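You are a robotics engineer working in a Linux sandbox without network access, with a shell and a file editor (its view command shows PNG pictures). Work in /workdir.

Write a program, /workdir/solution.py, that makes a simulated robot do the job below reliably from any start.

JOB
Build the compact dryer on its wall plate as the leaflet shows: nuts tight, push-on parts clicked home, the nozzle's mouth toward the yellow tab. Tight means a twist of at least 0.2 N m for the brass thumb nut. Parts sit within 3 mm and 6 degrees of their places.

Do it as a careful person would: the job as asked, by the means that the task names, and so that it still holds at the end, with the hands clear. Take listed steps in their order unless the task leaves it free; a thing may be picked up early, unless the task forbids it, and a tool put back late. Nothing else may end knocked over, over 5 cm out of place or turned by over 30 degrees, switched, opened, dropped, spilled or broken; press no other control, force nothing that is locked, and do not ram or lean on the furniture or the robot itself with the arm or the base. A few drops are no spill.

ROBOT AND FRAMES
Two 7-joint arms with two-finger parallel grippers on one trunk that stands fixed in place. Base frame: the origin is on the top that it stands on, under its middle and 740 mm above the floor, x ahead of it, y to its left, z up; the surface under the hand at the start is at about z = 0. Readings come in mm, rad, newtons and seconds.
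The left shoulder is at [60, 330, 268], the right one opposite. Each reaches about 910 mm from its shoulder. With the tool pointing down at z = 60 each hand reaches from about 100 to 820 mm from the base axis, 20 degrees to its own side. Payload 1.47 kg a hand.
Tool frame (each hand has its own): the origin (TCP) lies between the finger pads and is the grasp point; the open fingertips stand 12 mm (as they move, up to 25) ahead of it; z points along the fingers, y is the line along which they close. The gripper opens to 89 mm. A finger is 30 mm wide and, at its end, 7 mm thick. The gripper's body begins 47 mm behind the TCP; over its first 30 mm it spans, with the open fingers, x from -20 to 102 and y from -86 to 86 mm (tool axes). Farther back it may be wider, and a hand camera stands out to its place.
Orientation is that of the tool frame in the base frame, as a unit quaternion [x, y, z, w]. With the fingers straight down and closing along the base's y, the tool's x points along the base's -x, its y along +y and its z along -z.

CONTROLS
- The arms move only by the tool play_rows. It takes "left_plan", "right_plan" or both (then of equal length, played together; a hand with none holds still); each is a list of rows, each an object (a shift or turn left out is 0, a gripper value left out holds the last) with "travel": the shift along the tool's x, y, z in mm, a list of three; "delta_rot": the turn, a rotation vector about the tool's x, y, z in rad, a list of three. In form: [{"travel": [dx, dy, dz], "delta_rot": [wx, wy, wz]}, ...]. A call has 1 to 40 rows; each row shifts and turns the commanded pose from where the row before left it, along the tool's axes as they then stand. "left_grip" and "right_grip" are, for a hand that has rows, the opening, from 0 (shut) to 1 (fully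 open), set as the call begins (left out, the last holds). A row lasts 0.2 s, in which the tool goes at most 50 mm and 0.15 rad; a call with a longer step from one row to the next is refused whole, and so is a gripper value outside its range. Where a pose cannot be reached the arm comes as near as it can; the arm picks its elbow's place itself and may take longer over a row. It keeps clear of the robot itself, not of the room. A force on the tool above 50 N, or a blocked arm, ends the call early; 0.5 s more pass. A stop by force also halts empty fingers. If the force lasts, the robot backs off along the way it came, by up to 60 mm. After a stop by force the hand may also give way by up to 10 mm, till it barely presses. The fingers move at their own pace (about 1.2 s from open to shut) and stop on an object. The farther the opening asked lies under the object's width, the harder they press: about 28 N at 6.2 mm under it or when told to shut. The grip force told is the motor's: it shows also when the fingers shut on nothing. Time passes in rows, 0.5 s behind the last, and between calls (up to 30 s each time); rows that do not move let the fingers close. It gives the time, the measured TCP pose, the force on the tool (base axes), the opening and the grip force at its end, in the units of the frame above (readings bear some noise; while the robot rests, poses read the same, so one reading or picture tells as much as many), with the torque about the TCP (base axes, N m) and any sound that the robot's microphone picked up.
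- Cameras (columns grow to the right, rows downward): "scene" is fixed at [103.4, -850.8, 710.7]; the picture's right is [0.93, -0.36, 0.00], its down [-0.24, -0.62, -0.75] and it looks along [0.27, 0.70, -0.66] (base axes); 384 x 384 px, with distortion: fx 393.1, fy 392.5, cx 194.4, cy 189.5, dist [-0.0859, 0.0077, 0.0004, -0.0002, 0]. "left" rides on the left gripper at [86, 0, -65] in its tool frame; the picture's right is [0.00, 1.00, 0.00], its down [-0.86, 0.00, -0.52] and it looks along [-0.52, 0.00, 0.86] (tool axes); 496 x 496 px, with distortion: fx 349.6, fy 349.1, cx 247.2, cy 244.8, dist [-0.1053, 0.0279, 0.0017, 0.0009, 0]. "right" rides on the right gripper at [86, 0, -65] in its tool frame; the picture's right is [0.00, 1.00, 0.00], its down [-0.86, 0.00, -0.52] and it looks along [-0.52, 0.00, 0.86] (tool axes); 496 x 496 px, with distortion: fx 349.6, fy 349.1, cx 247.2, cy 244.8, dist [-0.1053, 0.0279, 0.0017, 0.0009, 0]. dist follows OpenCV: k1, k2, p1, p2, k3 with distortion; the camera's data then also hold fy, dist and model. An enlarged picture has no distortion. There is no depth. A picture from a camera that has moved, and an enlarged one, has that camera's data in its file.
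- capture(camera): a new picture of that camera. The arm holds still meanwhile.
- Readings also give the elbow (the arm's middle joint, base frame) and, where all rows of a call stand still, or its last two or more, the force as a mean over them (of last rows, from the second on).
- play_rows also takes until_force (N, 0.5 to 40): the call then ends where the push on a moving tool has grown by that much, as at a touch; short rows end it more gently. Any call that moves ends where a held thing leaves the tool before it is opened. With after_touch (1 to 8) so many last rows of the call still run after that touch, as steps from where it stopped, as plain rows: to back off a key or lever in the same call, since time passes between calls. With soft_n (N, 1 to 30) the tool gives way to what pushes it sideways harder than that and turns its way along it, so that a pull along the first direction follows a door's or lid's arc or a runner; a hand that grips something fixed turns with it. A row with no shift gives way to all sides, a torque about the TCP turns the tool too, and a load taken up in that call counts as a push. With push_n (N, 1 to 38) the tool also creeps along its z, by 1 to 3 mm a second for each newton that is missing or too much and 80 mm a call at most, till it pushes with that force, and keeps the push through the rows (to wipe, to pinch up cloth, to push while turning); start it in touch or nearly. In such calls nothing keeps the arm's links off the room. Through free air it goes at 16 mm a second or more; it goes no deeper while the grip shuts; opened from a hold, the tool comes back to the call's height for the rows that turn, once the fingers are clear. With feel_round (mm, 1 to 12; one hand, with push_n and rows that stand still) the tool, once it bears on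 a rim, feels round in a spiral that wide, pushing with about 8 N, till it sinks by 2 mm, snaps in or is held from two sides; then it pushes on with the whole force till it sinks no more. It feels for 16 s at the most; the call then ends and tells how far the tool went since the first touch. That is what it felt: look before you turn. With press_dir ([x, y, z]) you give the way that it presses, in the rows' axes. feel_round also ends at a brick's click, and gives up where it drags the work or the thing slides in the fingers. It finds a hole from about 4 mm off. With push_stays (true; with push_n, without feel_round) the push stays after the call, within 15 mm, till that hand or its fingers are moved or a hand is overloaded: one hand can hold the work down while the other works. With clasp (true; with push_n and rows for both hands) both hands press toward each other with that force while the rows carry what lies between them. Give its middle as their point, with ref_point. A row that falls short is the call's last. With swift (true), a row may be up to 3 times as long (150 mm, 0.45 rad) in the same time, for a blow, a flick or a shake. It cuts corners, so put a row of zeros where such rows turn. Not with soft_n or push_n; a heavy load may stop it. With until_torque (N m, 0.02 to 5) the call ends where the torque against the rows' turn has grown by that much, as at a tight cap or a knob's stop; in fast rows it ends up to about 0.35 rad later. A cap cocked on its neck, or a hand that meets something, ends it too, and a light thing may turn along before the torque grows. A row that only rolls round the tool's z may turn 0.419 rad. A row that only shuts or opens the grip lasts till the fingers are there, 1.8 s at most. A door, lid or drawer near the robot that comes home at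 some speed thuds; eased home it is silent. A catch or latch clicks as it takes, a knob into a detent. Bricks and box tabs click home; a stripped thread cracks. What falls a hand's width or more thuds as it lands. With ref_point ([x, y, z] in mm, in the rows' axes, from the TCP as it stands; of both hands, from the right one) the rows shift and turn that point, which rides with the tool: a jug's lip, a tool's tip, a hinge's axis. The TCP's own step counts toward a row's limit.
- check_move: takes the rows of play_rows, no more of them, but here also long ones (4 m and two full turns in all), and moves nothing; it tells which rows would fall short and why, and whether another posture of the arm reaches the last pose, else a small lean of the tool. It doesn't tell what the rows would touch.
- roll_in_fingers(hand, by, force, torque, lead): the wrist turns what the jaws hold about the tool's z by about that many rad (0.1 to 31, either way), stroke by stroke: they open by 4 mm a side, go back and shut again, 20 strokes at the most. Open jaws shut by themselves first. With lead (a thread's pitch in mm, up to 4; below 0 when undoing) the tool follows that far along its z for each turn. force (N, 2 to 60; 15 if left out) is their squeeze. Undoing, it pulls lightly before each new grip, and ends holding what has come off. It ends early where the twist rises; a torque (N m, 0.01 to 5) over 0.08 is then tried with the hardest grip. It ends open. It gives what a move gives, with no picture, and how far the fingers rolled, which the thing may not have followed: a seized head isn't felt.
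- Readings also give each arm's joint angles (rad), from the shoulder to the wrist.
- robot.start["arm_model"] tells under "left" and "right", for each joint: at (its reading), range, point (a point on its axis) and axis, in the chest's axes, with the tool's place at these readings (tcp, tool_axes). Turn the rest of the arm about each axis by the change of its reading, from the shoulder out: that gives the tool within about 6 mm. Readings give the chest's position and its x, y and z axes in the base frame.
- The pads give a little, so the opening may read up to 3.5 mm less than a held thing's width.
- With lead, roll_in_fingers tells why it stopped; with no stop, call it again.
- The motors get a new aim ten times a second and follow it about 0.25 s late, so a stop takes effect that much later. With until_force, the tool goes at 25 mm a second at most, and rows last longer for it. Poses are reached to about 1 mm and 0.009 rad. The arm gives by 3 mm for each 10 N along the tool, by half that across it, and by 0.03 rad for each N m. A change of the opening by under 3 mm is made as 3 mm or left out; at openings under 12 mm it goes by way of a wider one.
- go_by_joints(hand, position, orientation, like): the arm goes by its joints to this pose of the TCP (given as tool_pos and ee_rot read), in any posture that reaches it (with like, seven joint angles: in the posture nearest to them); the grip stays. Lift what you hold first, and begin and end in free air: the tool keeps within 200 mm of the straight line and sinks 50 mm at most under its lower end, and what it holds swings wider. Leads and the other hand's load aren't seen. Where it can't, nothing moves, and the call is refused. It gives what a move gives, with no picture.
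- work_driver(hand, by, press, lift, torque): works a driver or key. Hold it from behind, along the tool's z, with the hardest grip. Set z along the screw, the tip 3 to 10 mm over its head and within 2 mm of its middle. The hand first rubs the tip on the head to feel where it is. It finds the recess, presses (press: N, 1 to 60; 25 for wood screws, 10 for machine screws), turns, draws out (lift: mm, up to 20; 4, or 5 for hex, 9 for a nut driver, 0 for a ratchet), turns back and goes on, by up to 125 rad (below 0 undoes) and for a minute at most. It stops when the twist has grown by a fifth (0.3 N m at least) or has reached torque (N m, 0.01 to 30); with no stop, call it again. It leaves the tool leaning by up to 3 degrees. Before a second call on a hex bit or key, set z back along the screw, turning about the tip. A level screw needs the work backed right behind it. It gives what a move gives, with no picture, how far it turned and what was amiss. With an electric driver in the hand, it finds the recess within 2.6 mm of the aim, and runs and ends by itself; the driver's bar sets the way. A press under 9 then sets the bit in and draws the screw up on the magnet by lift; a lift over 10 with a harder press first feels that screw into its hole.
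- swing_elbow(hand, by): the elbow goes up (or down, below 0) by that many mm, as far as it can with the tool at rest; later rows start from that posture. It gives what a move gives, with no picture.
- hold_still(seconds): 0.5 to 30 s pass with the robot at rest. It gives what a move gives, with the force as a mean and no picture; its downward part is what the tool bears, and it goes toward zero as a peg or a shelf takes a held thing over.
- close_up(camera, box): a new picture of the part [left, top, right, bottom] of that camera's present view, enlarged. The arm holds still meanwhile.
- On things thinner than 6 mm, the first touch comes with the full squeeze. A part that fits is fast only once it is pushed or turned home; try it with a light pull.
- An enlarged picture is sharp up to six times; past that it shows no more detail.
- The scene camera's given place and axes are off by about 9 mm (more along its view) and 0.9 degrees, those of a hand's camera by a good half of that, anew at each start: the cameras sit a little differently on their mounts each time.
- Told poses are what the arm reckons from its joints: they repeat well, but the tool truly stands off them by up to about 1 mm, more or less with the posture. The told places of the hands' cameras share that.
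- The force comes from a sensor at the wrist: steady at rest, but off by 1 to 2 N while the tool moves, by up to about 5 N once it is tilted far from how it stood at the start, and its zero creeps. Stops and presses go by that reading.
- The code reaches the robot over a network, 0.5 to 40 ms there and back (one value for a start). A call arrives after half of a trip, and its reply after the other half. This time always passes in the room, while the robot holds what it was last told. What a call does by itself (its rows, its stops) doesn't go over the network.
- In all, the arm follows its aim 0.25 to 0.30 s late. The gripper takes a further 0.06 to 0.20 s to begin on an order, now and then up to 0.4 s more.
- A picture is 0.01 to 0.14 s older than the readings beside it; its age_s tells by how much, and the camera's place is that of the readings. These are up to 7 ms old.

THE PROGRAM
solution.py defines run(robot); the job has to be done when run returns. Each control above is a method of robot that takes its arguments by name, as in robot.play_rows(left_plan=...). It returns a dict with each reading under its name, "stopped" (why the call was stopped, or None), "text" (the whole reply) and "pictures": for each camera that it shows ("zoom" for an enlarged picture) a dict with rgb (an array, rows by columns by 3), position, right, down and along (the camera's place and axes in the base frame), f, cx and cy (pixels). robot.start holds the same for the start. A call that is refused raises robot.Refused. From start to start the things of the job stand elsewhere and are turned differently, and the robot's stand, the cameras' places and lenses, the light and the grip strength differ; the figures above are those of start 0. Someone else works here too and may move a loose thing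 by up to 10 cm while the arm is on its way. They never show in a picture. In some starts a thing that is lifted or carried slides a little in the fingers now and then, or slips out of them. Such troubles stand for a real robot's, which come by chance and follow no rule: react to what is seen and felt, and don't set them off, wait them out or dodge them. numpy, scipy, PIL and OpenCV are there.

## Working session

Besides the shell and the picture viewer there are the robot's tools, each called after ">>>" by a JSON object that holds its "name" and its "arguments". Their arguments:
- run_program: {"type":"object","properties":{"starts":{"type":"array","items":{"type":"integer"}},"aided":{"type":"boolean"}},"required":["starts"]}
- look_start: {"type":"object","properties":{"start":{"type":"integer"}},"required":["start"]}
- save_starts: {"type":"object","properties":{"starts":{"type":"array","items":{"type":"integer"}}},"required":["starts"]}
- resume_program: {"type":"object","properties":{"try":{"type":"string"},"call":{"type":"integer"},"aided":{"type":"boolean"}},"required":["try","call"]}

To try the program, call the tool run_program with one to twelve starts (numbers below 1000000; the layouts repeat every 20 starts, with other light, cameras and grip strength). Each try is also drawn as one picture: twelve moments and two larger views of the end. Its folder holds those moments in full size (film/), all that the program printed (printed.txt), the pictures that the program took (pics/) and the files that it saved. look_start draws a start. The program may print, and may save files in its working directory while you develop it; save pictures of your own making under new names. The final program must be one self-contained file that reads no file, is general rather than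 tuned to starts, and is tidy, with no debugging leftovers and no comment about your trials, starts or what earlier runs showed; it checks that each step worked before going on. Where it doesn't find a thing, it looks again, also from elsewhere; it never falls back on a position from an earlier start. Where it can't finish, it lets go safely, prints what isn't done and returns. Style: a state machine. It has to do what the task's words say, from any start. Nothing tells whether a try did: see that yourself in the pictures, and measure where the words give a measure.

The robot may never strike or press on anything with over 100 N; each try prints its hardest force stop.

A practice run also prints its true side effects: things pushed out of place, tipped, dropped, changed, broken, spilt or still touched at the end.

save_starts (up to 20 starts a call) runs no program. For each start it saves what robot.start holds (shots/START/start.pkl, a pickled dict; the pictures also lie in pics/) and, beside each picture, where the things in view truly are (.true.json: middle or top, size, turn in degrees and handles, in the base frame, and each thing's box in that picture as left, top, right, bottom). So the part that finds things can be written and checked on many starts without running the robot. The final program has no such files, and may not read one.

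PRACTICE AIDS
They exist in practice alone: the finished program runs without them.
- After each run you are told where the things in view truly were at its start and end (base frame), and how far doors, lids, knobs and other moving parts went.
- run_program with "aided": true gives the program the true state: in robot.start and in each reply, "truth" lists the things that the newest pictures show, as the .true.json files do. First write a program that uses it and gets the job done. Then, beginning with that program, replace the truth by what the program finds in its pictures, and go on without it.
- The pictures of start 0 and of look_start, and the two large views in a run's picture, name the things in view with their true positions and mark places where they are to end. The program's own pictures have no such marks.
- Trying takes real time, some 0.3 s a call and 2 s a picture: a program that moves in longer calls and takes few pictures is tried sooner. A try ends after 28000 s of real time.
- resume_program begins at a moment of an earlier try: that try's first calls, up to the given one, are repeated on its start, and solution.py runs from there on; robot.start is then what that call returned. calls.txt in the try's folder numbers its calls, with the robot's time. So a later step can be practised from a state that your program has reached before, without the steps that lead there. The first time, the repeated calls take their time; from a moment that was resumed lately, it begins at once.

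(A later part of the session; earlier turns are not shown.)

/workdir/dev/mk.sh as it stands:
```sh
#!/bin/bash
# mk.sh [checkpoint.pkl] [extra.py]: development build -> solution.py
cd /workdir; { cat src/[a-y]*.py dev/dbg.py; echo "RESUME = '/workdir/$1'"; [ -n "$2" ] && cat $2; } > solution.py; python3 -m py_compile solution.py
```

```bash
cd /workdir && sed -n 331,700p src/h_job.py; cat dev/dbg.py
```

```text
            if self.missing() and self.visit((*spot, 0), SURVEY_HEIGHT, slant, (roll, 0, 60, -60, 120, -120)):
                for part, target, spread in [*self.look_for_parts(strictly), *self.hiding_places()]:
                    again = any(other is part and np.linalg.norm(target - there) < 30 for other, there in hunted)
                    if strictly and part.pose is None and not again and len(hunted) < 8:
                        hunted.append((part, target))
                        self.hunt(part, target, spread)
        if self.patience == PATIENCE: log("missing", [part.name for part in self.missing()]); checkpoint(self)  #DEV
        return self.choose

    # -- taking a part

    def choose(self):
        """Bring a hand over the next part of the leaflet, or over a part that is in the way of that one."""
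        self.transfer, self.patience = None, self.patience - 1
        due, *later = [part for part in self.parts if not part.fitted] or [None]
        if due is None or self.patience < 0:
            return self.finish
        self.part = due
        if due.pose is None:
            raise Setback(f"the {due.name} was not found")
        near = sorted((np.linalg.norm(place(part.pose, part.skin) - due.middle(), axis=1).min(), index)
                      for index, part in enumerate(later) if part.pose is not None)
        for part in [due] + [later[index] for distance, index in near if distance < NEAR]:
            planner = Planner(self.arms, part, self.plate.pose @ due.seat, self.room(part), self.free_spots(part))
            for transfer in itertools.islice(planner.transfers() if part is due else planner.clearings(due.middle()), 60):
                if self.approach(transfer, planner.room):
                    self.part, self.transfer = part, transfer
                    log("transfer", part.name, transfer.arm.side, transfer.final, transfer.width, transfer.opening, "pick", transfer.arm.chain.describe(part.pose @ transfer.grip), "put", transfer.arm.chain.describe(transfer.goal @ transfer.grip), transfer.goal[:3, 3])  #DEV
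                    return self.inspect
        if not self.failed_picks:
            raise Setback(f"no hand reaches the {due.name}")
        self.failed_picks.clear()
        return self.choose

    def approach(self, transfer, room):
        """Bring the hand over the part, if the whole transfer can be done. Tells whether it can."""
        arm, part = transfer.arm, transfer.part
        pick, put = part.pose @ transfer.grip, transfer.goal @ transfer.grip
        if any(arm is other and gap(pick, pose)[0] < 10 and gap(pick, pose)[1] < 25 for other, pose in self.failed_picks):
            return False
        onward = transfer.planned_route(part.pose, room)
        if onward is None:
            return False
        if transfer.final and part.hides_plate and self.plate_seen_by is not arm:
            if not self.travel(arm, shift(z=HOVER) @ put, self.room()):
                return False
            self.sight_plate([arm.look()])
        return self.travel(arm, pick @ shift(z=-HOVER), self.room(), then=[[pick], onward, [put]])

    def inspect(self):
        """See that the part is still there and lies as was thought, and just where."""
        part, before = self.part, self.part.pose
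        view = self.close_look(part, before, 15)
        pose, agreed = track(part.shape, [view], before, 5, ON_TABLE if part.at_rest(before) else ASKEW)
        if part.at_rest(before):
            fresh, fresh_agreed = locate(part.shape, [view], part.rests, part.middle() * (1, 1, 0))
            log("inspect evidence", evidence(part.shape, [view], pose), evidence(part.shape, [view], fresh), gap(pose, fresh))  #DEV
            if evidence(part.shape, [view], fresh) > evidence(part.shape, [view], pose) + 3:
                pose, agreed = fresh, fresh_agreed
        pose = part.nearest_alike(pose, before)
        distance, angle = gap(pose, before)
        log("inspect", distance, angle)  #DEV
        as_thought = distance < 8 and angle < 8
        if not self.shows(part, view, pose, agreed) or agreed < 0.72 and not as_thought:
            self.lose_sight()
            raise Setback(f"the {part.name} is not where it was")
        part.pose = pose
        return self.grasp if as_thought else self.choose

    def grasp(self):
        arm, part, transfer = self.arm, self.part, self.transfer
        tool = part.pose @ transfer.grip
        self.failed_picks.append((arm, tool))
        arm.move(tool @ shift(z=-40), width=transfer.opening)
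        met = arm.feel(tool[:3, 3] - arm.aim[:3, 3], 6)
        view = self.close_look(part, part.pose)
        pose, agreed = max(fit(part.shape, [view], part.pose, NEARBY, (3, 2, 1.2, 0.8)),
                           track(part.shape, [view], part.pose, 3, NEARBY), key=lambda entry: entry[1])
        if met or agreed < 0.45 and not self.shows(part, view, pose, agreed):
            self.lose_sight()
            raise Setback("the fingers met something on their way down" if met else f"the {part.name} has moved")
        log("grasp off", agreed, (invert(arm.pose) @ pose - invert(transfer.grip))[:3, 3])  #DEV
        transfer.origin, pose = part.pose, part.nearest_alike(pose, part.pose)
        arm.grip(max(transfer.width - 12, 0))
        if not self.holding():
            self.lose_sight()
            raise Setback(f"the fingers did not close on the {part.name}")
        self.held, part.pose = part.squared_up(invert(arm.pose) @ pose, invert(transfer.grip)), None
        return self.try_pull if transfer.final and gap(pose, transfer.goal)[0] < 8 else self.carry

    def holding(self):
        return -5 < self.arm.width - self.transfer.width < 2.5

    def lose_sight(self):
        self.part.last_seen, self.part.pose = self.part.middle(), None

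    def try_pull(self):
        """Lift a part off the plate gently; if it is fast there already, it stays."""
        low = self.arm.aim
        if self.arm.feel(6 * Z, 5, stride=1) and self.holding():
            self.arm.move(low)
            self.part.fast = True
            return self.tighten if self.part.thread else self.release
        return self.carry

    # -- carrying it

    def carry(self):
        if not self.arm.travel(self.transfer.carrying(self.arm.aim, self.held, self.room())):
            raise Setback(f"there is no way to carry the {self.part.name}")
        return self.align if self.transfer.final else self.set_down

    def measure_hold(self):
        """See how the part sits in the fingers; returns the picture."""
        arm, part = self.arm, self.part
        start, axes = arm.pose @ self.held, arm.pose[:3, :3]
        view = self.close_look(part, start, 10)
        del view.blockers[1:]
        firm, agreed = fit(part.shape, [view], start, IN_HAND, (3, 2, 1.2, 0.8, 0.6), axes)
        loose, better = fit(part.shape, [view], start, SLIPPED, (5, 3, 2, 1.2, 0.8, 0.6), axes)
        if max(agreed, better) < 0.7:
            pads = arm.pose @ shift(z=12)
            slides = [pads @ shift(x, 0, z) @ turn(Y, angle) @ invert(pads) @ start
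                      for x in (-6, 0, 6) for z in (-4, 3, 10) for angle in (-20, -10, 0, 10, 20)]
            fits = [fit(part.shape, [view], slide, SLIPPED, (4, 2.5, 1.5, 0.8), axes) for slide in slides]
            loose, better = max([(loose, better), *fits], key=lambda entry: evidence(part.shape, [view], entry[0]))
        for tag, p, a in (("firm", firm, agreed), ("loose", loose, better)):  #DEV
            log("hold", tag, a, (invert(arm.pose) @ p)[:3, 3] - self.held[:3, 3], np.degrees(rotvec_of(invert(arm.pose) @ p @ invert(self.held))))  #DEV
        distance, angle = gap(firm, loose)
        slipped = better > agreed + 0.08 and (distance > 2 or angle > 2)
        if slipped: log("SLIPPED")  #DEV
        show("hold", view, [(part.shape, loose if slipped else firm)])  #DEV
        if not self.holding():
            raise Setback(f"the {part.name} has slipped out of the fingers")
        self.held = invert(arm.pose) @ (loose if slipped else firm)
        return view

    def set_down(self):
        arm, part, transfer = self.arm, self.part, self.transfer
        self.measure_hold()
        arm.move(shift(z=6) @ transfer.goal @ invert(self.held))
        arm.feel(-14 * Z, 2.5, stride=1.5)
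        arm.grip(transfer.width + 16)
        part.pose, self.held = transfer.goal, None
        arm.move(arm.pose @ shift(z=-HOVER))
        return self.survey

    # -- fitting it

    def sight_seat(self, views, in_front=()):
        """Find the plate again; the part's goal follows it."""
        seat = invert(self.plate.pose) @ self.transfer.goal
        self.sight_plate(views, in_front)
        self.transfer.goal = self.plate.pose @ seat

    def align(self):
        """See the held part and what it goes on in the same pictures, and bring it right over its seat."""
        arm, part, transfer = self.arm, self.part, self.transfer
        for _ in range(3):
            view = self.measure_hold()
            if not part.hides_plate:
                self.sight_seat([arm.look(), view], [(part.shape, arm.pose @ self.held)])
            goal = shift(z=part.entry + 4) @ transfer.goal @ invert(self.held)
            distance, angle = np.linalg.norm((goal - arm.pose)[:2, 3]), gap(goal, arm.pose)[1]
            arm.move(goal)
            if distance < 2 and angle < 2:
                break
        if part.name in OFFSET: arm.move(shift(*OFFSET[part.name]) @ goal)  #DEV
        return self.insert

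    def height_over_seat(self):
        return (self.arm.pose @ self.held - self.transfer.goal)[2, 3]

    def insert(self):
        """Lower the part till it touches; where it stops short, feel round in widening circles."""
        arm, part, transfer = self.arm, self.part, self.transfer
        above, arm.heard_snap = arm.aim, False
        for radius in (0, 0.8, 1.6, 2.4, 3.2):
            if radius:
                arm.wiggle(radius, 6)
            arm.feel(-(self.height_over_seat() + 3) * Z, 4, stride=2)
            log("touch", radius, self.height_over_seat(), arm.force, (arm.pose - above)[:2, 3])  #DEV
            if not self.holding():
                raise Setback(f"the {part.name} has slipped out of the fingers")
            if self.height_over_seat() < part.thread + (CATCH if part.click and radius else 2.8):
                return self.tighten if part.thread else self.push
        arm.move(shift(z=(above - arm.pose)[2, 3] + 4) @ arm.pose, stride=10)
        transfer.tries += 1
        if transfer.tries > 1 or part.hides_plate:
            self.plate_seen_by = None
            raise Setback(f"the {part.name} did not find its seat")
        return self.align

    def push(self):
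        self.arm.feel(-(self.height_over_seat() + 9) * Z, 18 if self.part.click else 10, stride=1.5)
        self.part.fast = self.arm.heard_snap
        log("pushed", self.height_over_seat(), self.arm.force)  #DEV
        return self.release

    def tighten(self):
        """Take the nut afresh, with the wrist's axis on the stud's, and run it down till the twist is reached."""
        arm, part, transfer = self.arm, self.part, self.transfer
        upright = frame((arm.pose @ self.held)[:3, 3], transfer.goal[:3, :3])
        arm.grip(transfer.width + 10)
        part.pose, self.held = upright, None
        arm.move(upright @ transfer.grip)
        for _ in range(5):
            arm.call("roll_in_fingers", hand=arm.side, by=31, force=15, torque=NUT_TORQUE, lead=NUT_PITCH)
            if arm.stopped:
                break
        part.fast = "torque asked" in arm.stopped
        return self.release

    def release(self):
        arm, part, transfer = self.arm, self.part, self.transfer
        arm.grip(transfer.width + 8)
        part.pose, self.held = transfer.goal, None
        arm.move(shift(z=45) @ arm.pose)
        return self.press if part.click and not part.fast else self.verify

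    def press(self):
        """Push the part home with the shut fingers on its top."""
        arm, part, transfer = self.arm, self.part, self.transfer
        top = place(transfer.goal, (0, 0, part.click))
        above = frame(top + (fingertip(0) + 20) * Z, (transfer.goal @ transfer.grip)[:3, :3])
        arm.move(above)
        arm.grip(0)
        for force in (33, 40):
            arm.move(shift(z=-14) @ above)
            arm.feel(-24 * Z, force, stride=1.5)
            log("press", force, arm.pose[2, 3] - fingertip(0) - top[2])  #DEV
            if arm.heard_snap:
                break
        part.fast = arm.heard_snap
        arm.move(shift(z=10) @ above)
        return self.verify

    def verify(self):
        """The part is fitted if it has clicked or taken the twist where it should, and is seen in its seat."""
        arm, part, transfer = self.arm, self.part, self.transfer
        arm.grip(FULL_OPENING)
        view = arm.look()
        if not part.hides_plate:
            self.sight_seat([view])
        view.blockers[1:] = self.things(part)
        pose, agreed = fit(part.shape, [view], transfer.goal, SEATED, (2.5, 1.6, 1.2, 0.8))
        loose, better = max((fit(part.shape, [view], shift(z=height) @ transfer.goal, ANYHOW, (5, 3, 2, 1.2, 0.8))
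                             for height in (0, part.entry / 2, part.entry)), key=lambda entry: entry[1])
        log("verify", agreed, (pose - transfer.goal)[:3, 3], np.degrees(rotvec_of(pose @ invert(transfer.goal))), "loose", better, (loose - transfer.goal)[:3, 3], np.degrees(rotvec_of(loose @ invert(transfer.goal))), part.fast)  #DEV
        show("ver", view, [(part.shape, pose)])  #DEV
        if better > agreed + 0.15:
            pose, agreed = loose, better
        distance, angle = gap(*(at @ shift(*part.centre) for at in (part.nearest_alike(pose, transfer.goal), transfer.goal)))
        seen_home = agreed > 0.35 and distance < 3.5 and angle < 8
        if not (part.fast if part.click else seen_home and (part.fast or not part.thread)):
            part.last_seen, part.pose = part.middle(), pose if agreed > 0.35 else None
            raise Setback(f"the {part.name} is not home")
        part.pose, part.fitted = None, True
        self.plate.take_in(part)
        self.patience, self.failed_picks = PATIENCE, []
        checkpoint(self)  #DEV
        return self.choose

    # -- when something went wrong, and the end

    def recover(self):
        """Get clear of whatever is near the fingers; a part that is still held goes back on the table."""
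        arm, part = self.arm, self.part
        if self.held is not None:
            arm.grip(max(self.transfer.width - 12, 0))
            if self.holding():
                return self.put_back
            part.last_seen, self.held = place(arm.pose @ self.held, part.centre), None
            self.failed_picks.pop()
        return self.back_off

    def put_back(self):
        arm, part, transfer = self.arm, self.part, self.transfer
        here, room = arm.pose @ self.held, self.room()
        if gap(here, transfer.origin)[0] > 5 and self.patience > -4:
            rest = part.resting(frame(axes=part.nearest_rest(here)[:3, :3]))
            goals = [shift(*spot) @ rest for spot in self.free_spots(part)]
            transfer.final = False
            for transfer.goal in [transfer.origin] + goals if part.at_rest(transfer.origin) else goals:
                if arm.travel(transfer.carrying(arm.aim, self.held, room)):
                    return self.set_down
        arm.feel(-(place(here, part.skin)[:, 2].min() + 5) * Z, 2.5)
        part.last_seen, self.held = place(arm.pose @ self.held, part.centre), None
        return self.back_off

    def back_off(self):
        """Draw the hand back the way that it points, or else up, or else up and toward its own side."""
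        arm = self.arm
        if self.transfer is not None and arm.width < self.transfer.width + 6:
            arm.grip(max(arm.width, self.transfer.width) + 8)
        upright = arm.chain.compose(arm.chain.describe(arm.pose) * (1, 1, 1, 1, 0, 0) + (0, 0, 120, 0, 0, 0))
        for goal in (arm.pose @ shift(z=-HOVER), shift(z=HOVER) @ arm.pose, upright, shift(60, arm.chain.base[1] / 4) @ upright):
            if arm.pose[2, 3] < 250 and arm.can_follow([straight(arm.pose, goal)]):
                arm.play(rows_through(arm.pose, straight(arm.pose, goal)))
                break
        return self.survey if self.patience > 0 else self.finish

    def finish(self):
        if not self.arm.parked:
            self.park()
        return self.report

    def report(self):
        undone = [part.name for part in self.parts if not part.fitted]
        print(f"Not fitted: {', '.join(undone)} ({self.trouble})." if undone else "The dryer is built.")


def run(robot):
    robot = Spy(robot)  #DEV
    job = Job(robot)
    resume(job)  #DEV
    job.run()


# ---- development aids (not in the final program)
import pickle, os, time as _time
_LOG = open("log.txt", "w")
_T0 = _time.time()
def log(*a):
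    if a[0] in ("CHECKPOINT", "SETBACK"): a += (f"wall {_time.time() - _T0:.0f} cpu {_time.process_time():.0f}",)
    if a[0] == "SETBACK" and _JOB[0].arm.robot.truth and _JOB[0].part:
        key = _JOB[0].part.name.split()[-1]
        a += tuple(f"TRUE {t['centre']} {[v for k, v in t.items() if 'yaw' in k or 'turn' in k]}" for t in _JOB[0].arm.robot.truth if t["name"].endswith(key) and "centre" in t)
    _LOG.write(" ".join(str(np.round(x, 2)) if isinstance(x, (np.ndarray, float)) else str(x) for x in a) + "\n"); _LOG.flush()
np.set_printoptions(precision=2, suppress=True, linewidth=200)
_N = [0]
def show(tag, view, items):
    _N[0] += 1; os.makedirs("ov", exist_ok=True)
    im = (255 * (view.rgb[:, :, ::-1] / 255.) ** 0.75).astype('uint8').copy()
    for shape, pose in items:
        m = Match(view, shape, pose, 0.8)
        for p, s in zip(view.project(place(pose, m.points)), m.support()):
            cv2.circle(im, tuple((p * 16).round().astype(int).tolist()), 14, (0, 255, 0) if s > 0.5 else (255, 0, 255), -1, cv2.LINE_AA, 4)
    cv2.imwrite(f"ov/{_N[0]:03d}_{tag}.jpg", im, [1, 88])
    job = _JOB[0]
    pickle.dump(dict(png=cv2.imencode('.png', view.rgb)[1], focal=view.focal, centre=view.centre, pose=view.pose, told=view.told, poses=[p for _, p in items], tool=job.arm.pose, width=job.arm.width, held=job.held,
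                     part=job.part and job.part.name, things={i: t.pose for i, t in enumerate([job.plate, job.leaflet, *job.parts])}), open(f"ov/{_N[0]:03d}_{tag}.pkl", "wb"))
    log(f"  ov{_N[0]:03d}")
_JOB = [None]; OFFSET = {}
def checkpoint(job):
    st = dict(names=[t.name for t in [job.plate, job.leaflet, *job.parts]], things=[(t.pose, getattr(t, "fitted", None), t.last_seen) for t in [job.plate, job.leaflet, *job.parts]], bare=job.bare, arm=job.arms.index(job.arm),
              arms=[(a.mount, a.wood, a.parked) for a in job.arms], seen=job.plate_seen_by and job.plate_seen_by.side)
    t = job.arm.robot.n
    pickle.dump(st, open(f"ck_{t}.pkl", "wb")); log("CHECKPOINT", t)
def resume(job):
    _JOB[0] = job
    if job.arm.robot.start["time_s"] > 1:
        st = pickle.load(open(RESUME, "rb")); th = st["things"]
        if "names" not in st: th = th[:-2] + th[:-3:-1]
        for t, (p, f, l) in zip([job.plate, job.leaflet, *job.parts], th):
            t.pose = p
            if not isinstance(t, Part): continue
            t.last_seen = l
            if f is not None and f is not False: t.fitted, t.pose = True, None; job.plate.take_in(t)
        job.bare, job.arm = st["bare"], job.arms[st["arm"]]
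        for a, (m, w, p) in zip(job.arms, st["arms"]): a.mount, a.wood, a.parked = m, w, p
        job.uncalibrated = []; job.plate_seen_by = job.arms[st["seen"] == "right"] if st.get("seen") else job.arm
        job.start = job.choose
class Spy:
    def __init__(s, robot):
        s._r = robot; s.Refused = robot.Refused; s.start = dict(robot.start); s.n = 0; s.truth = robot.start.get("truth"); s.t = 0
        if s.start["time_s"] > 1:
            s.n = int(RESUME.split("_")[-1][:-4]) + 1
            old = pickle.load(open(os.path.dirname(RESUME) + "/start.pkl", "rb"))
            s.start = {**old, **robot.hold_still(seconds=0.5), "pictures": old["pictures"]}
        pickle.dump(s.start, open("start.pkl", "wb"))
    def __getattr__(s, name):
        f = getattr(s._r, name)
        def g(**k):
            s.n += 1
            if s.n > 2500: raise RuntimeError("too many calls")
            try: r = f(**k)
            except s.Refused as e: log(f"  #{s.n} {name} REFUSED", e); raise
            s.last = r
            if r.get("truth"): s.truth = r["truth"]
            h = k.get("hand") or ("left" if "left_plan" in k else "right")
            if name == "check_move":
                if "short" in r["text"]: log(f"  #{s.n} check:", r["text"][:200])
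            elif h + "_tool_pos" in r:
                s.t = r["time_s"]
                extra = [l for l in r["text"].split("\n") if not l.startswith(("left_", "right_", "chest", "time_s", "left joints", "right joints"))]
                log(f"  #{s.n} t{r['time_s']} {name[:4]} {h[0]}", " ".join(f"{a.replace(h + '_', '')}={len(b) if a.endswith('plan') else round(b, 2) if isinstance(b, float) else b}" for a, b in k.items() if a not in ("position", "orientation", "like", "hand")),
                    r[h + "_tool_pos"], "F", r[h + "_wrist_force"], "w", r[h + "_gripper_width"], f"e{r[h + '_elbow'][2]:.0f}" + (" J" + str(np.round(r[h + "_joint angles"], 1)) if abs(r[h + "_joint angles"][2]) > 0.7 else ""), " | ".join(extra).replace("the force on the tool changed by as much as was asked", "FORCE").split("; the commanded pose now")[0])
            return r
        return g

def keep_hunt(job, part, views, middles, spread):
    _N[0] += 1
    key = part.name.split()[-1]
    true = [t["centre"] for t in (job.arm.robot.truth or []) if t["name"].endswith(key) and "centre" in t]
    log("HUNT", _N[0], part.name, middles[0], spread, len(views), "TRUE", true)
    pickle.dump(dict(part=job.parts.index(part), tints=[np.packbits(v.tint) for v in views], middles=middles, spread=spread, true=true,
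                     things=[(t.pose, getattr(t, "fitted", None)) for t in [job.plate, job.leaflet, *job.parts]],
                     views=[dict(png=cv2.imencode('.png', v.rgb)[1], focal=v.focal, centre=v.centre, pose=v.pose, tool=v.blockers[0][1]) for v in views]), open(f"hunt_{_N[0]:03d}.pkl", "wb"))
```

```bash
cd /workdir && cp -r src dev/src_v4 && dev/mk.sh none && ls runs | tr '\n' ' ' && cat dev/sum.sh dev/lg.sh dev/data.py && grep -h "^shows" runs/02[3-5]*/log.txt | awk '{n=$2; i=3; if ($3 !~ /^[-0-9]/) {n=n" "$3; i=4}; print n": "$i" "$(i+1)}' | sort | awk -F: '{a[$1]=a[$1]" |"$2} END {for (k in a) print k, a[k]}'
```

```text
002_start1 003_start0 004_start0 005_start0 006_start0 007_start0 008_start0 008_start1 009_start0 010_start20 010_start21 010_start22 010_start23 010_start24 010_start25 010_start26 010_start27 010_start28 010_start29 011_start0 012_start0 013_start0 014_start0 015_start0 016_start0 017_start0 018_start0 019_start0 020_start0 021_start21 021_start37 022_start37 023_start22 023_start23 023_start24 023_start37 024_start22 024_start26 025_start41 025_start43 025_start44 025_start45 025_start48 025_start58 #!/bin/bash
# sum.sh NNN: the events of each try of a run
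for d in /workdir/runs/$1_*/; do echo "== $(basename $d)"; grep "SETBACK\|SLIPPED\|left the tool\|leant\|REFUSED\|swin\|moved?\|^missing\|blocked\|Traceback" $d/log.txt | cut -c1-${W:-170} | head -${N:-25}; grep -c CHECKPOINT $d/log.txt; done
#!/bin/bash
# lg.sh run [from] [to]: condensed log
f=$(ls -d /workdir/runs/$1*/ | head -1)log.txt
sed -n "${2:-1},${3:-\$}p" $f | grep -v "^  ov\|^STATE\|^  miss" | awk '!(/^  #/ && !/heard|stopped|roll|REFUSED|check|push_n/)' | cut -c1-${W:-190}
exec(open('/workdir/dev/tools.py').read())
SHORT={'white capacitor':'capacitor','fan motor':'motor','black fan housing':'housing','blue timer':'timer','green terminal block':'terminal','red fuse carrier':'fuse','orange fan':'fan','brass thumb nut':'nut','yellow air filter':'filter','brown heater':'heater','white dryer cover':'cover','air nozzle':'nozzle','teal button cap':'button','dryer wall plate':'plate','dryer leaflet':'leaflet'}
def truth(start):
    L=start%20; out={}
    def add(t):
        if t['name'] in SHORT: out[(SHORT[t['name']],tuple(t['centre']))]=dict(t,kind=SHORT[t['name']])
    for f in glob.glob(f'/workdir/shots/{L}/pics/*.true.json'):
        for t in json.load(open(f))['things']: add(t)
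    for f in glob.glob('/workdir/runs/010_start*/survey.pkl'):
        if int(f.split('start')[1].split('/')[0])%20==L:
            for k,s,p,pic,tr in ld(f):
                if k=='wide':
                    for t in tr: add(t)
    return list(out.values())
def pic(f):
    p=json.load(open(f[:-4]+'.json')); p['rgb']=cv2.imread(f)[:,:,::-1].copy(); return p
def views_of(run,first=False):
    out=[]
    for f in sorted(glob.glob(f'/workdir/runs/{run}/pics/*.png')):
        if '/000_' in f and not first or 'scene' in f: continue
        v=View(pic(f)); v.file=f; v.kind=f.split('_')[-1][:-4]; v.tool=v.told@invert(CAMERA); v.blockers=[(gripper(89)[0],v.tool)]; out.append(v)
    return out
RUNS=['009_start0']+[f'010_start{k}' for k in range(20,30)]
def startof(run): return int(run.split('start')[1])
def ov(run,n):
    f=glob.glob(f'/workdir/runs/{run}*/ov/{n:03d}_*.pkl')[0]; d=ld(f); P=d['told']
    v=View(dict(rgb=cv2.imdecode(d['png'],1),f=d['focal'],cx=d['centre'][0],cy=d['centre'][1],position=P[:3,3],right=P[:3,0],down=P[:3,1],along=P[:3,2]),invert(P)@d['pose'])
    v.d=d; v.tool=d['tool']; v.mount=invert(P)@d['pose']; v.blockers=[(gripper(int(round(d['width'])))[0],d['tool'])]; v.p=d['poses'][0] if d['poses'] else None
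    return v
heater  | 0.63 0.98 | 0.64 0.87 | 0.64 0.99 | 0.64 0.99 | 0.66 0.79 | 0.69 0.75 | 0.7 0.8 | 0.71 0.97 | 0.72 0.99 | 0.73 0.98 | 0.75 0.98 | 0.76 0.98 | 0.77 0.88 | 0.77 0.99 | 0.78 0.83 | 0.79 0.95 | 0.79 0.96 | 0.79 0.98 | 0.82 0.85 | 0.82 0.86 | 0.83 0.87 | 0.83 0.89 | 0.89 0.9 | 0.9 0.53 | 0.9 0.64 | 0.91 0.95
fuse carrier  | 0.26 -0.03 | 0.69 0.97 | 0.77 0.67 | 0.78 0.85 | 0.8 0.88 | 0.82 0.86 | 0.82 0.86 | 0.82 0.87 | 0.83 0.84 | 0.83 0.93 | 0.84 0.38 | 0.84 0.78 | 0.84 0.82 | 0.84 0.87 | 0.84 0.94 | 0.84 0.95 | 0.85 0.9 | 0.86 0.75 | 0.86 0.81 | 0.87 0.5 | 0.87 0.54 | 0.87 0.78 | 0.87 0.81 | 0.88 0.74 | 0.88 0.82 | 0.88 0.89 | 0.89 0.79 | 0.89 0.84 | 0.89 0.88 | 0.89 0.99 | 0.91 0.75 | 0.91 0.77 | 0.92 0.69 | 0.92 0.93 | 0.92 1.0 | 0.93 0.6 | 0.93 0.75 | 0.93 0.75 | 0.93 0.76 | 0.93 0.76 | 0.93 0.76 | 0.93 0.83 | 0.93 0.95 | 0.94 0.73 | 0.95 0.61 | 0.95 0.75 | 0.96 0.75 | 0.96 0.81 | 0.97 0.8 | 0.97 0.81 | 0.97 0.98 | 0.98 0.73 | 0.98 0.98
terminal block  | 0.25 0.0 | 0.55 0.94 | 0.63 0.96 | 0.63 0.96 | 0.74 0.99 | 0.79 0.9 | 0.79 0.92 | 0.79 0.99 | 0.81 0.83 | 0.81 0.84 | 0.81 0.97 | 0.82 0.88 | 0.82 0.9 | 0.82 0.97 | 0.82 0.99 | 0.83 0.94 | 0.83 0.94 | 0.84 0.93 | 0.84 0.94 | 0.85 0.9 | 0.85 0.94 | 0.85 0.96 | 0.85 0.99 | 0.86 0.89 | 0.86 0.97 | 0.87 0.87 | 0.87 0.88 | 0.87 0.88 | 0.87 0.92 | 0.87 0.99 | 0.87 0.99 | 0.87 0.99 | 0.88 0.85 | 0.88 0.99 | 0.89 0.95 | 0.89 0.97 | 0.89 0.99 | 0.9 0.9 | 0.91 0.84 | 0.91 0.84 | 0.91 0.87 | 0.91 0.9 | 0.91 0.97 | 0.92 0.87 | 0.92 0.87 | 0.92 0.88 | 0.93 0.44 | 0.93 0.88 | 0.94 0.87 | 0.94 0.88 | 0.95 0.98
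fan  | 0.13 0.1 | 0.64 0.89 | 0.64 0.93 | 0.64 0.97 | 0.66 0.92 | 0.67 0.96 | 0.68 0.95 | 0.69 0.97 | 0.7 0.97 | 0.7 0.97 | 0.7 0.99 | 0.71 0.96 | 0.72 0.96 | 0.76 0.98 | 0.76 0.99 | 0.77 0.94 | 0.8 0.95 | 0.8 0.96 | 0.8 0.98 | 0.8 0.98 | 0.81 0.92 | 0.81 0.94 | 0.82 0.99 | 0.82 0.99 | 0.83 0.93 | 0.84 0.99 | 0.87 0.98 | 0.89 0.99
capacitor  | 0.0 0.5 | 0.0 0.5 | 0.0 0.5 | 0.01 0.5 | 0.01 0.5 | 0.01 0.5 | 0.02 0.5 | 0.03 0.32 | 0.03 0.35 | 0.04 0.5 | 0.06 0.5 | 0.11 0.37 | 0.11 0.55 | 0.12 0.57 | 0.13 0.38 | 0.13 0.44 | 0.16 0.05 | 0.17 0.64 | 0.18 0.53 | 0.19 -0.07 | 0.19 0.27 | 0.19 0.66 | 0.19 0.72 | 0.21 0.24 | 0.22 0.28 | 0.22 0.81 | 0.23 -0.17 | 0.23 0.07 | 0.23 0.21 | 0.23 0.23 | 0.23 0.23 | 0.23 0.25 | 0.23 0.64 | 0.23 0.69 | 0.23 0.7 | 0.24 -0.17 | 0.24 -0.18 | 0.24 -0.18 | 0.24 0.05 | 0.24 0.28 | 0.24 0.32 | 0.24 0.46 | 0.24 0.53 | 0.24 0.53 | 0.25 -0.16 | 0.25 -0.17 | 0.25 -0.17 | 0.25 -0.17 | 0.25 -0.17 | 0.25 0.16 | 0.25 0.21 | 0.25 0.28 | 0.25 0.34 | 0.25 0.44 | 0.25 0.5 | 0.25 0.53 | 0.25 0.55 | 0.25 0.67 | 0.25 0.68 | 0.26 -0.16 | 0.26 -0.16 | 0.26 -0.16 | 0.26 -0.17 | 0.26 -0.17 | 0.26 -0.17 | 0.26 -0.17 | 0.26 -0.17 | 0.26 -0.17 | 0.26 0.2 | 0.26 0.27 | 0.26 0.36 | 0.26 0.39 | 0.26 0.51 | 0.26 0.54 | 0.26 0.54 | 0.26 0.55 | 0.26 0.56 | 0.26 0.58 | 0.26 0.66 | 0.26 0.66 | 0.26 0.67 | 0.26 0.68 | 0.26 0.69 | 0.26 0.7 | 0.26 0.7 | 0.27 -0.17 | 0.27 -0.17 | 0.27 -0.17 | 0.27 0.27 | 0.27 0.35 | 0.27 0.41 | 0.27 0.42 | 0.27 0.43 | 0.27 0.44 | 0.27 0.45 | 0.27 0.52 | 0.27 0.52 | 0.27 0.53 | 0.27 0.53 | 0.27 0.54 | 0.27 0.54 | 0.27 0.55 | 0.27 0.55 | 0.27 0.55 | 0.27 0.55 | 0.27 0.58 | 0.27 0.65 | 0.27 0.66 | 0.27 0.66 | 0.27 0.69 | 0.27 0.7 | 0.28 -0.05 | 0.28 -0.17 | 0.28 -0.18 | 0.28 -0.2 | 0.28 0.23 | 0.28 0.26 | 0.28 0.29 | 0.28 0.29 | 0.28 0.33 | 0.28 0.4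 | 0.28 0.44 | 0.28 0.46 | 0.28 0.5 | 0.28 0.5 | 0.28 0.5 | 0.28 0.5 | 0.28 0.5 | 0.28 0.51 | 0.28 0.52 | 0.28 0.53 | 0.28 0.53 | 0.28 0.53 | 0.28 0.54 | 0.28 0.54 | 0.28 0.54 | 0.28 0.54 | 0.28 0.54 | 0.28 0.54 | 0.28 0.54 | 0.28 0.55 | 0.28 0.55 | 0.28 0.55 | 0.28 0.55 | 0.28 0.55 | 0.28 0.57 | 0.28 0.62 | 0.28 0.67 | 0.28 0.68 | 0.28 0.7 | 0.29 -0.17 | 0.29 -0.17 | 0.29 0.3 | 0.29 0.31 | 0.29 0.32 | 0.29 0.43 | 0.29 0.47 | 0.29 0.5 | 0.29 0.51 | 0.29 0.51 | 0.29 0.54 | 0.29 0.54 | 0.29 0.54 | 0.29 0.55 | 0.29 0.55 | 0.29 0.55 | 0.29 0.55 | 0.29 0.55 | 0.29 0.55 | 0.29 0.55 | 0.29 0.55 | 0.29 0.55 | 0.29 0.55 | 0.29 0.56 | 0.29 0.57 | 0.29 0.61 | 0.29 0.69 | 0.29 0.7 | 0.3 -0.21 | 0.3 0.35 | 0.3 0.4 | 0.3 0.43 | 0.3 0.46 | 0.3 0.49 | 0.3 0.5 | 0.3 0.56 | 0.3 0.56 | 0.3 0.66 | 0.3 0.67 | 0.3 0.7 | 0.3 0.8 | 0.31 0.1 | 0.31 0.33 | 0.31 0.35 | 0.31 0.35 | 0.31 0.35 | 0.31 0.38 | 0.31 0.4 | 0.31 0.5 | 0.31 0.56 | 0.31 0.57 | 0.32 0.1 | 0.32 0.19 | 0.32 0.31 | 0.32 0.39 | 0.32 0.44 | 0.32 0.53 | 0.32 0.59 | 0.33 0.08 | 0.33 0.17 | 0.33 0.4 | 0.33 0.51 | 0.33 0.56 | 0.33 0.66 | 0.34 0.11 | 0.34 0.17 | 0.34 0.18 | 0.34 0.31 | 0.34 0.4 | 0.34 0.42 | 0.34 0.42 | 0.34 0.53 | 0.34 0.55 | 0.34 0.67 | 0.34 0.69 | 0.34 0.69 | 0.35 0.15 | 0.35 0.17 | 0.35 0.24 | 0.35 0.27 | 0.35 0.55 | 0.35 0.55 | 0.35 0.6 | 0.35 0.61 | 0.36 0.08 | 0.36 0.1 | 0.36 0.16 | 0.36 0.18 | 0.36 0.19 | 0.36 0.42 | 0.36 0.46 | 0.36 0.62 | 0.37 0.17 | 0.37 0.2 | 0.37 0.24 | 0.37 0.5 | 0.37 0.54 | 0.37 0.72 | 0.38 0.05 | 0.38 0.15 | 0.38 0.17 | 0.38 0.23 | 0.38 0.28 | 0.38 0.29 | 0.38 0.34 | 0.38 0.39 | 0.38 0.55 | 0.38 0.58 | 0.38 0.62 | 0.38 0.65 | 0.38 0.66 | 0.39 0.15 | 0.39 0.17 | 0.39 0.21 | 0.39 0.32 | 0.39 0.69 | 0.39 0.81 | 0.4 0.11 | 0.4 0.16 | 0.4 0.17 | 0.4 0.33 | 0.4 0.39 | 0.4 0.45 | 0.41 -0.12 |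 0.41 0.11 | 0.41 0.25 | 0.41 0.34 | 0.41 0.61 | 0.42 -0.05 | 0.42 0.37 | 0.43 0.3 | 0.43 0.33 | 0.43 0.78 | 0.44 0.57 | 0.44 0.77 | 0.49 0.75 | 0.57 1.0 | 0.59 0.81 | 0.7 0.5 | 0.73 1.0 | 0.76 1.0 | 0.77 0.99 | 0.77 0.99 | 0.8 1.0 | 0.81 0.94 | 0.81 1.0 | 0.82 0.75 | 0.82 0.94 | 0.83 0.96 | 0.83 0.96 | 0.84 0.98 | 0.84 0.98 | 0.84 1.0 | 0.84 1.0 | 0.84 1.0 | 0.85 0.74 | 0.85 0.98 | 0.85 0.98 | 0.85 0.99 | 0.86 0.98 | 0.87 0.78 | 0.87 0.98 | 0.87 0.99 | 0.87 1.0 | 0.88 0.94 | 0.88 0.98 | 0.89 0.95 | 0.89 0.98 | 0.89 0.98 | 0.91 0.97
fan housing  | 0.62 0.96 | 0.62 0.97 | 0.62 0.99 | 0.64 0.84 | 0.65 0.95 | 0.65 0.97 | 0.66 0.89 | 0.66 0.98 | 0.69 0.86 | 0.69 0.9 | 0.69 0.92 | 0.69 0.94 | 0.69 0.95 | 0.69 0.97 | 0.7 0.91 | 0.71 0.91 | 0.72 0.89 | 0.72 0.94 | 0.72 0.94 | 0.72 0.97 | 0.73 0.85 | 0.73 0.93 | 0.73 0.93 | 0.73 0.94 | 0.74 0.92 | 0.74 0.99 | 0.75 0.9 | 0.75 0.97 | 0.76 0.92 | 0.76 0.92 | 0.76 0.94 | 0.78 0.92
motor  | 0.03 0.56 | 0.03 0.6 | 0.08 0.59 | 0.1 0.59 | 0.1 0.62 | 0.11 0.31 | 0.11 0.59 | 0.11 0.59 | 0.11 0.61 | 0.13 0.51 | 0.13 0.62 | 0.13 0.62 | 0.13 0.62 | 0.14 0.62 | 0.15 0.63 | 0.16 0.48 | 0.17 0.5 | 0.18 0.71 | 0.23 0.67 | 0.38 0.27 | 0.38 0.71 | 0.7 0.64 | 0.74 0.71 | 0.74 0.83 | 0.75 0.59 | 0.75 0.66 | 0.76 0.66 | 0.76 0.69 | 0.76 0.71 | 0.76 0.75 | 0.76 0.81 | 0.77 0.55 | 0.77 0.72 | 0.78 0.68 | 0.79 0.88 | 0.8 0.59 | 0.8 0.71 | 0.81 0.63 | 0.81 0.67 | 0.81 0.69 | 0.82 0.69 | 0.82 0.75 | 0.84 0.68 | 0.87 0.5 | 0.88 0.55 | 0.88 0.67 | 0.96 0.84
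button cap  | 0.73 0.92 | 0.73 0.93 | 0.73 0.94 | 0.74 0.94 | 0.76 0.93 | 0.8 0.94 | 0.82 0.92 | 0.85 0.92 | 0.86 0.95 | 0.87 0.87 | 0.89 0.29 | 0.89 0.93 | 0.9 0.49 | 0.93 0.89 | 0.93 0.92 | 0.94 0.91
timer  | 0.51 0.89 | 0.55 0.92 | 0.69 0.85 | 0.71 0.81 | 0.74 0.85 | 0.75 0.85 | 0.76 0.82 | 0.77 0.75 | 0.77 0.85 | 0.77 0.88 | 0.77 0.88 | 0.78 0.87 | 0.78 0.93 | 0.79 0.46 | 0.79 0.88 | 0.8 0.8 | 0.8 0.81 | 0.82 0.49 | 0.82 0.88 | 0.83 0.72 | 0.83 0.86 | 0.83 0.86 | 0.83 0.91 | 0.83 0.98 | 0.84 0.75 | 0.84 0.81 | 0.85 0.85 | 0.86 0.81 | 0.86 0.91 | 0.87 0.84 | 0.87 0.91 | 0.88 0.82 | 0.88 0.86 | 0.9 0.74 | 0.9 0.82 | 0.9 0.85 | 0.91 0.88 | 0.92 0.81 | 0.94 0.82 | 0.94 0.85 | 0.94 0.85
thumb nut  | 0.01 0.0 | 0.36 0.82 | 0.38 0.88 | 0.39 0.75 | 0.39 0.77 | 0.42 0.91 | 0.43 0.6 | 0.43 0.6 | 0.44 0.94 | 0.45 0.91 | 0.45 0.94 | 0.47 0.88 | 0.48 0.7 | 0.52 0.85 | 0.72 0.9 | 0.77 0.86 | 0.77 0.95 | 0.78 0.86 | 0.79 0.86 | 0.8 0.89 | 0.81 0.91 | 0.81 0.91 | 0.82 0.85 | 0.82 0.86 | 0.82 0.87 | 0.83 0.9 | 0.84 0.87 | 0.84 0.89 | 0.84 0.9 | 0.84 0.9 | 0.85 0.89 | 0.85 0.9 | 0.85 0.92 | 0.86 0.89 | 0.86 0.91 | 0.86 0.91 | 0.87 0.88 | 0.87 0.88 | 0.87 0.89 | 0.87 0.89 | 0.87 0.9 | 0.87 0.9 | 0.87 0.9 | 0.87 0.91 | 0.88 0.88 | 0.88 0.9 | 0.88 0.9 | 0.89 0.87 | 0.89 0.88 | 0.89 0.88 | 0.89 0.89 | 0.89 0.9 | 0.89 0.9 | 0.89 0.94 | 0.89 0.96 | 0.89 0.96 | 0.9 0.9 | 0.91 0.83 | 0.91 0.9 | 0.93 0.89
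nozzle  | 0.03 0.5 | 0.03 0.6 | 0.04 0.5 | 0.04 0.62 | 0.05 0.5 | 0.05 0.62 | 0.06 0.32 | 0.06 0.38 | 0.06 0.39 | 0.06 0.56 | 0.06 0.57 | 0.06 0.58 | 0.07 0.31 | 0.07 0.59 | 0.08 0.38 | 0.08 0.62 | 0.08 0.64 | 0.08 0.95 | 0.09 0.59 | 0.1 0.46 | 0.1 0.55 | 0.1 0.61 | 0.11 0.56 | 0.11 0.58 | 0.11 0.62 | 0.12 0.57 | 0.12 0.61 | 0.12 0.95 | 0.13 0.58 | 0.13 0.75 | 0.14 0.49 | 0.15 0.35 | 0.16 0.58 | 0.16 0.6 | 0.18 0.59 | 0.19 0.61 | 0.19 0.66 | 0.2 0.12 | 0.2 0.24 | 0.21 0.22 | 0.21 0.24 | 0.23 0.15 | 0.23 0.24 | 0.24 0.11 | 0.24 0.49 | 0.26 0.61 | 0.27 0.12 | 0.34 0.68 | 0.41 0.71 | 0.44 0.68 | 0.52 0.68 | 0.56 0.54 | 0.57 0.66 | 0.58 0.53 | 0.58 0.79 | 0.59 0.53 | 0.61 0.47 | 0.61 0.48 | 0.61 0.66 | 0.61 0.69 | 0.61 0.74 | 0.61 0.82 | 0.62 0.47 | 0.62 0.47 | 0.62 0.47 | 0.62 0.53 | 0.62 0.61 | 0.62 0.7 | 0.63 0.47 | 0.63 0.47 | 0.63 0.47 | 0.64 0.75 | 0.65 0.86 | 0.66 0.75 | 0.66 0.76 | 0.67 0.65 | 0.67 0.85 | 0.68 0.53 | 0.68 0.65 | 0.68 0.85 | 0.69 0.61 | 0.69 0.64 | 0.69 0.68 | 0.71 0.85 | 0.74 0.83 | 0.76 0.78 | 0.76 0.83 | 0.76 0.86 | 0.78 0.82
cover  | 0.03 0.62 | 0.08 0.71 | 0.24 0.65 | 0.31 0.51 | 0.44 0.53 | 0.49 0.97 | 0.56 0.94 | 0.57 0.93 | 0.6 0.97 | 0.63 0.97 | 0.64 0.95 | 0.66 0.96 | 0.67 0.97 | 0.71 0.96 | 0.72 0.95 | 0.72 0.96 | 0.72 0.97 | 0.74 0.96 | 0.74 0.97 | 0.75 0.97 | 0.76 0.97 | 0.82 0.97
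air filter  | 0.35 0.69 | 0.62 0.99 | 0.62 0.99 | 0.63 0.99 | 0.64 0.99 | 0.65 1.0 | 0.67 0.99 | 0.67 0.99 | 0.7 0.99 | 0.71 0.99 | 0.71 0.99 | 0.72 0.98 | 0.73 0.99 | 0.75 0.99 | 0.76 0.98 | 0.76 0.99 | 0.78 0.99 | 0.8 0.99 | 0.8 0.99 | 0.82 0.99
```

```bash
cd /workdir && cat dev/tools.py dev/t_hunt.py; ls runs/*/hunt_*.pkl | wc -l; grep -n "^hold\|SLIPPED" runs/025_start43/log.txt | tail -12; grep -c SLIPPED runs/*/log.txt | grep -v ":0"
```

```text
import sys,glob,pickle,json,os
_src=''.join(open(f).read() for f in sorted(glob.glob('/workdir/src/*.py')))
exec(compile(_src,'/workdir/dev/_all.py','exec'),globals()); open('/workdir/dev/_all.py','w').write(_src)
np.set_printoptions(precision=2,suppress=True,linewidth=200)
def ld(f): return pickle.load(open(f,'rb'))
def overlay(view,items,S=1.5,g=0.75,reach=0.8,dots=True):
    im=cv2.resize((255*(view.rgb[:,:,::-1]/255.)**g).astype('uint8'),None,fx=S,fy=S,interpolation=cv2.INTER_CUBIC)
    for shape,pose in items:
        m=Match(view,shape,pose,reach); px=(view.project(place(pose,m.points))+0.5)*S-0.5
        for p,s in zip(px,m.support()):
            cv2.circle(im,tuple((p*16).round().astype(int).tolist()),18,(0,255,0) if s>0.5 else (255,0,255),-1,cv2.LINE_AA,4)
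    return im
def mont(ims,cols,size,out='/workdir/pics/a.png',labels=None):
    o=[]
    for k,i in enumerate(ims):
        s=size/max(i.shape[:2]); i=cv2.resize(i,None,fx=s,fy=s,interpolation=cv2.INTER_AREA if s<1 else cv2.INTER_CUBIC)
        c=np.zeros((size,size,3),'uint8'); c[:i.shape[0],:i.shape[1]]=i[:size,:size]
        if labels: cv2.putText(c,str(labels[k]),(3,14),0,0.5,(0,0,0),3);cv2.putText(c,str(labels[k]),(3,14),0,0.5,(255,255,255),1)
        o.append(c)
    while len(o)%cols: o.append(o[0]*0)
    cv2.imwrite(out,np.vstack([np.hstack(o[i:i+cols]) for i in range(0,len(o),cols)]))
class Frozen(Shape):
    rec=[]; pos=None
    def count(s,l):
        if Frozen.pos is None: n=Shape.count(s,l); Frozen.rec.append(n); return n
        Frozen.pos+=1; return Frozen.rec[Frozen.pos-1]
def measure(build,dims,views,pose,free_mount=False,mount=np.eye(4),reaches=(3,2,1.5,1,.8,.6,.6),pdoubt=(5,5,.05,1e-4,1e-4,.1),ddoubt=1.0,jitter=False):
    """refine dims (dict) of build(Shape, dims)"""
    keys=list(dims); d0=np.array([dims[k] for k in keys],float); nd=len(keys)
    doubt=np.r_[np.full(nd,ddoubt),pdoubt,np.array([5,5,5,.02,.02,.02,.01])*(1 if free_mount else 1e-5)]
    grp=None
    if jitter:
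        grp=[];eyes=[]
        for v in views:
            j=[i for i,e in enumerate(eyes) if np.linalg.norm(e-v.told[:3,3])<3]
            if not j: eyes.append(v.told[:3,3]); j=[len(eyes)-1]
            grp.append(j[0])
        doubt=np.r_[doubt,np.full(3*len(eyes),jitter)]
    vals=np.zeros(len(doubt)); f0=[v.focal for v in views]; cache={}
    def shape_of(v):
        key=v[:nd].tobytes()
        if key not in cache:
            if len(cache)==0: Frozen.rec=[];Frozen.pos=None
            else: Frozen.pos=0
            cache[key]=build(Frozen,dict(zip(keys,d0+v[:nd])))
        return cache[key]
    def setup(v):
        M=nudge(mount,v[nd+6:nd+12])
        for i,(w,f) in enumerate(zip(views,f0)):
            w.pose=w.told@M; w.focal=f*(1+v[nd+12])
            if grp: w.pose=shift(*v[nd+13+3*grp[i]:][:3])@w.pose
        return shape_of(v),nudge(pose,v[nd:nd+6]),M
    for reach in reaches:
        sh,P,M=setup(vals); ms=[Match(w,sh,P,reach) for w in views]; eyes_=[place(invert(P),w.eye) for w in views]
        def misses(v):
            sh,P,M=setup(v); o=[]
            for m,e in zip(ms,eyes_):
                m.points=sh.edges(e)[0][m.index]; o.append(m.misses(P))
            return np.concatenate(o)
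        vals=solve(misses,ms,vals,doubt,2)
    sh,P,M=setup(vals)
    print('dims',{k:round(float(x),2) for k,x in zip(keys,d0+vals[:nd])})
    print('pose',P[:3,3],round(heading(P[:3,0]),2),'agree',round(agreement(sh,views,P),3))
    if free_mount: print('mount',M[:3,3],np.degrees(rotvec_of(M)),'focal',round(vals[nd+12],4))
    if grp: print('jit',vals[nd+13:].reshape(-1,3).ravel())
    return sh,P,M
def rect(view,pose,z,half,S,grid=10,g=0.7):
    a=np.arange(-half,half,1/S); U,W=np.meshgrid(a,a,indexing='ij')
    px=view.project(place(pose,np.dstack([U,W,np.full(U.shape,z)]).reshape(-1,3))).reshape(len(a),len(a),2)
    im=(255*(sample(view.rgb,px)[:,:,::-1]/255.)**g).astype('uint8'); o=im.copy()
    for k in range(-int(half/grid),int(half/grid)+1):
        p=int(round((k*grid+half)*S)); c=(0,0,255) if k==0 else (255,255,0)
        cv2.line(o,(p,0),(p,len(a)),c,1); cv2.line(o,(0,p),(len(a),p),c,1)
    im=cv2.addWeighted(im,0.7,o,0.3,0)
    for k in range(-int(half/grid),int(half/grid)+1,2):
        p=int(round((k*grid+half)*S)); cv2.putText(im,str(k*grid),(p-10,12),0,0.4,(0,0,255),1); cv2.putText(im,str(k*grid),(0,p+4),0,0.4,(0,0,255),1)
    return im
exec(open('/workdir/dev/data.py').read())
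import time
VERB=os.environ.get('V')
def log(*a):
    if VERB: print(*[np.round(x,2) if isinstance(x,(np.ndarray,float)) else x for x in a])
def show(*a): pass
class R:
    Refused=KeyError
    def __init__(s): s.start=ld('/workdir/shots/0/start.pkl')
def load_hunt(f):
    d=ld(f); job=Job(R())
    for t,(p,fitted) in zip([job.plate,job.leaflet,*job.parts],d['things']):
        t.pose=p
        if fitted: t.fitted=True; job.plate.take_in(t)
    views=[]
    for v,t in zip(d['views'],d['tints']):
        P=v['pose']; w=View(dict(rgb=cv2.imdecode(v['png'],1),f=v['focal'],cx=v['centre'][0],cy=v['centre'][1],position=P[:3,3],right=P[:3,0],down=P[:3,1],along=P[:3,2]),blockers=[(gripper(89)[0],v['tool']),*job.things()])
        w.tint=np.unpackbits(t)[:w.size.prod()].reshape(w.size[::-1]).astype(bool); views.append(w)
    part=job.parts[d['part']]
    middles=d.get('middles') if 'middles' in d else [d['spot']+h*Z for h in np.arange(25,d['top']+part.size/2,55)]
    return job,part,views,middles,d
if __name__=='__main__':
    ims=[]
    for f in sys.argv[1:]:
        job,part,views,middles,d=load_hunt(f); t0=time.time()
        pose,merit=locate_anyhow(part,views,middles,d['spread'])
        c=place(pose,part.centre); e=min([np.linalg.norm(c-t) for t in d['true']] or [-1])
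        print(f[5:],part.name,d['spread'],f'merit {merit:.2f} err {e:.1f}',c,pose[:3,2],f'{time.time()-t0:.0f}s',flush=True)
        ims+=[overlay(v,[(part.shape,pose)],1) for v in views]
    mont(ims[:12],3,400)
72
1077:hold firm 0.91 [ 0.35  0.46 -0.1 ] [ 0.01 -0.15 -0.72]
1078:hold loose 0.92 [ 0.51  0.45 -0.28] [ 0.02 -0.15 -0.82]
1123:hold firm 0.9 [ 0.58 -0.16 -0.09] [-0.07 -0.23 -0.02]
1124:hold loose 0.91 [ 0.75 -0.03 -0.27] [-0.5  -0.23 -0.09]
1183:hold firm 0.93 [0.06 0.15 0.  ] [ 0.   -0.26  0.94]
1184:hold loose 0.93 [-0.14  0.13 -0.4 ] [ 0.   -0.6   0.97]
1222:hold firm 0.8 [ 0.05 -0.56 -0.15] [ 0.   -0.17  0.  ]
1223:hold loose 0.78 [ 0.31 -0.51  0.11] [-0.11  0.68  0.07]
1268:hold firm 0.8 [-0.28 -0.84  0.05] [-0.   -0.19  0.01]
1269:hold loose 0.81 [-0.79 -0.91  0.44] [ 0.11 -0.5   0.15]
1339:hold firm 0.24 [-0.54  0.04  0.14] [ 0.06 -0.31  0.19]
1340:hold loose 0.3 [22.97 -0.1  -5.7 ] [-0.11  8.95  0.08]
runs/018_start0/log.txt:1
runs/021_start21/log.txt:1
runs/023_start22/log.txt:2
runs/023_start24/log.txt:1
runs/023_start37/log.txt:1
runs/024_start22/log.txt:3
runs/024_start26/log.txt:2
runs/025_start43/log.txt:1
runs/025_start44/log.txt:1
runs/025_start48/log.txt:1
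runs/025_start58/log.txt:2
```

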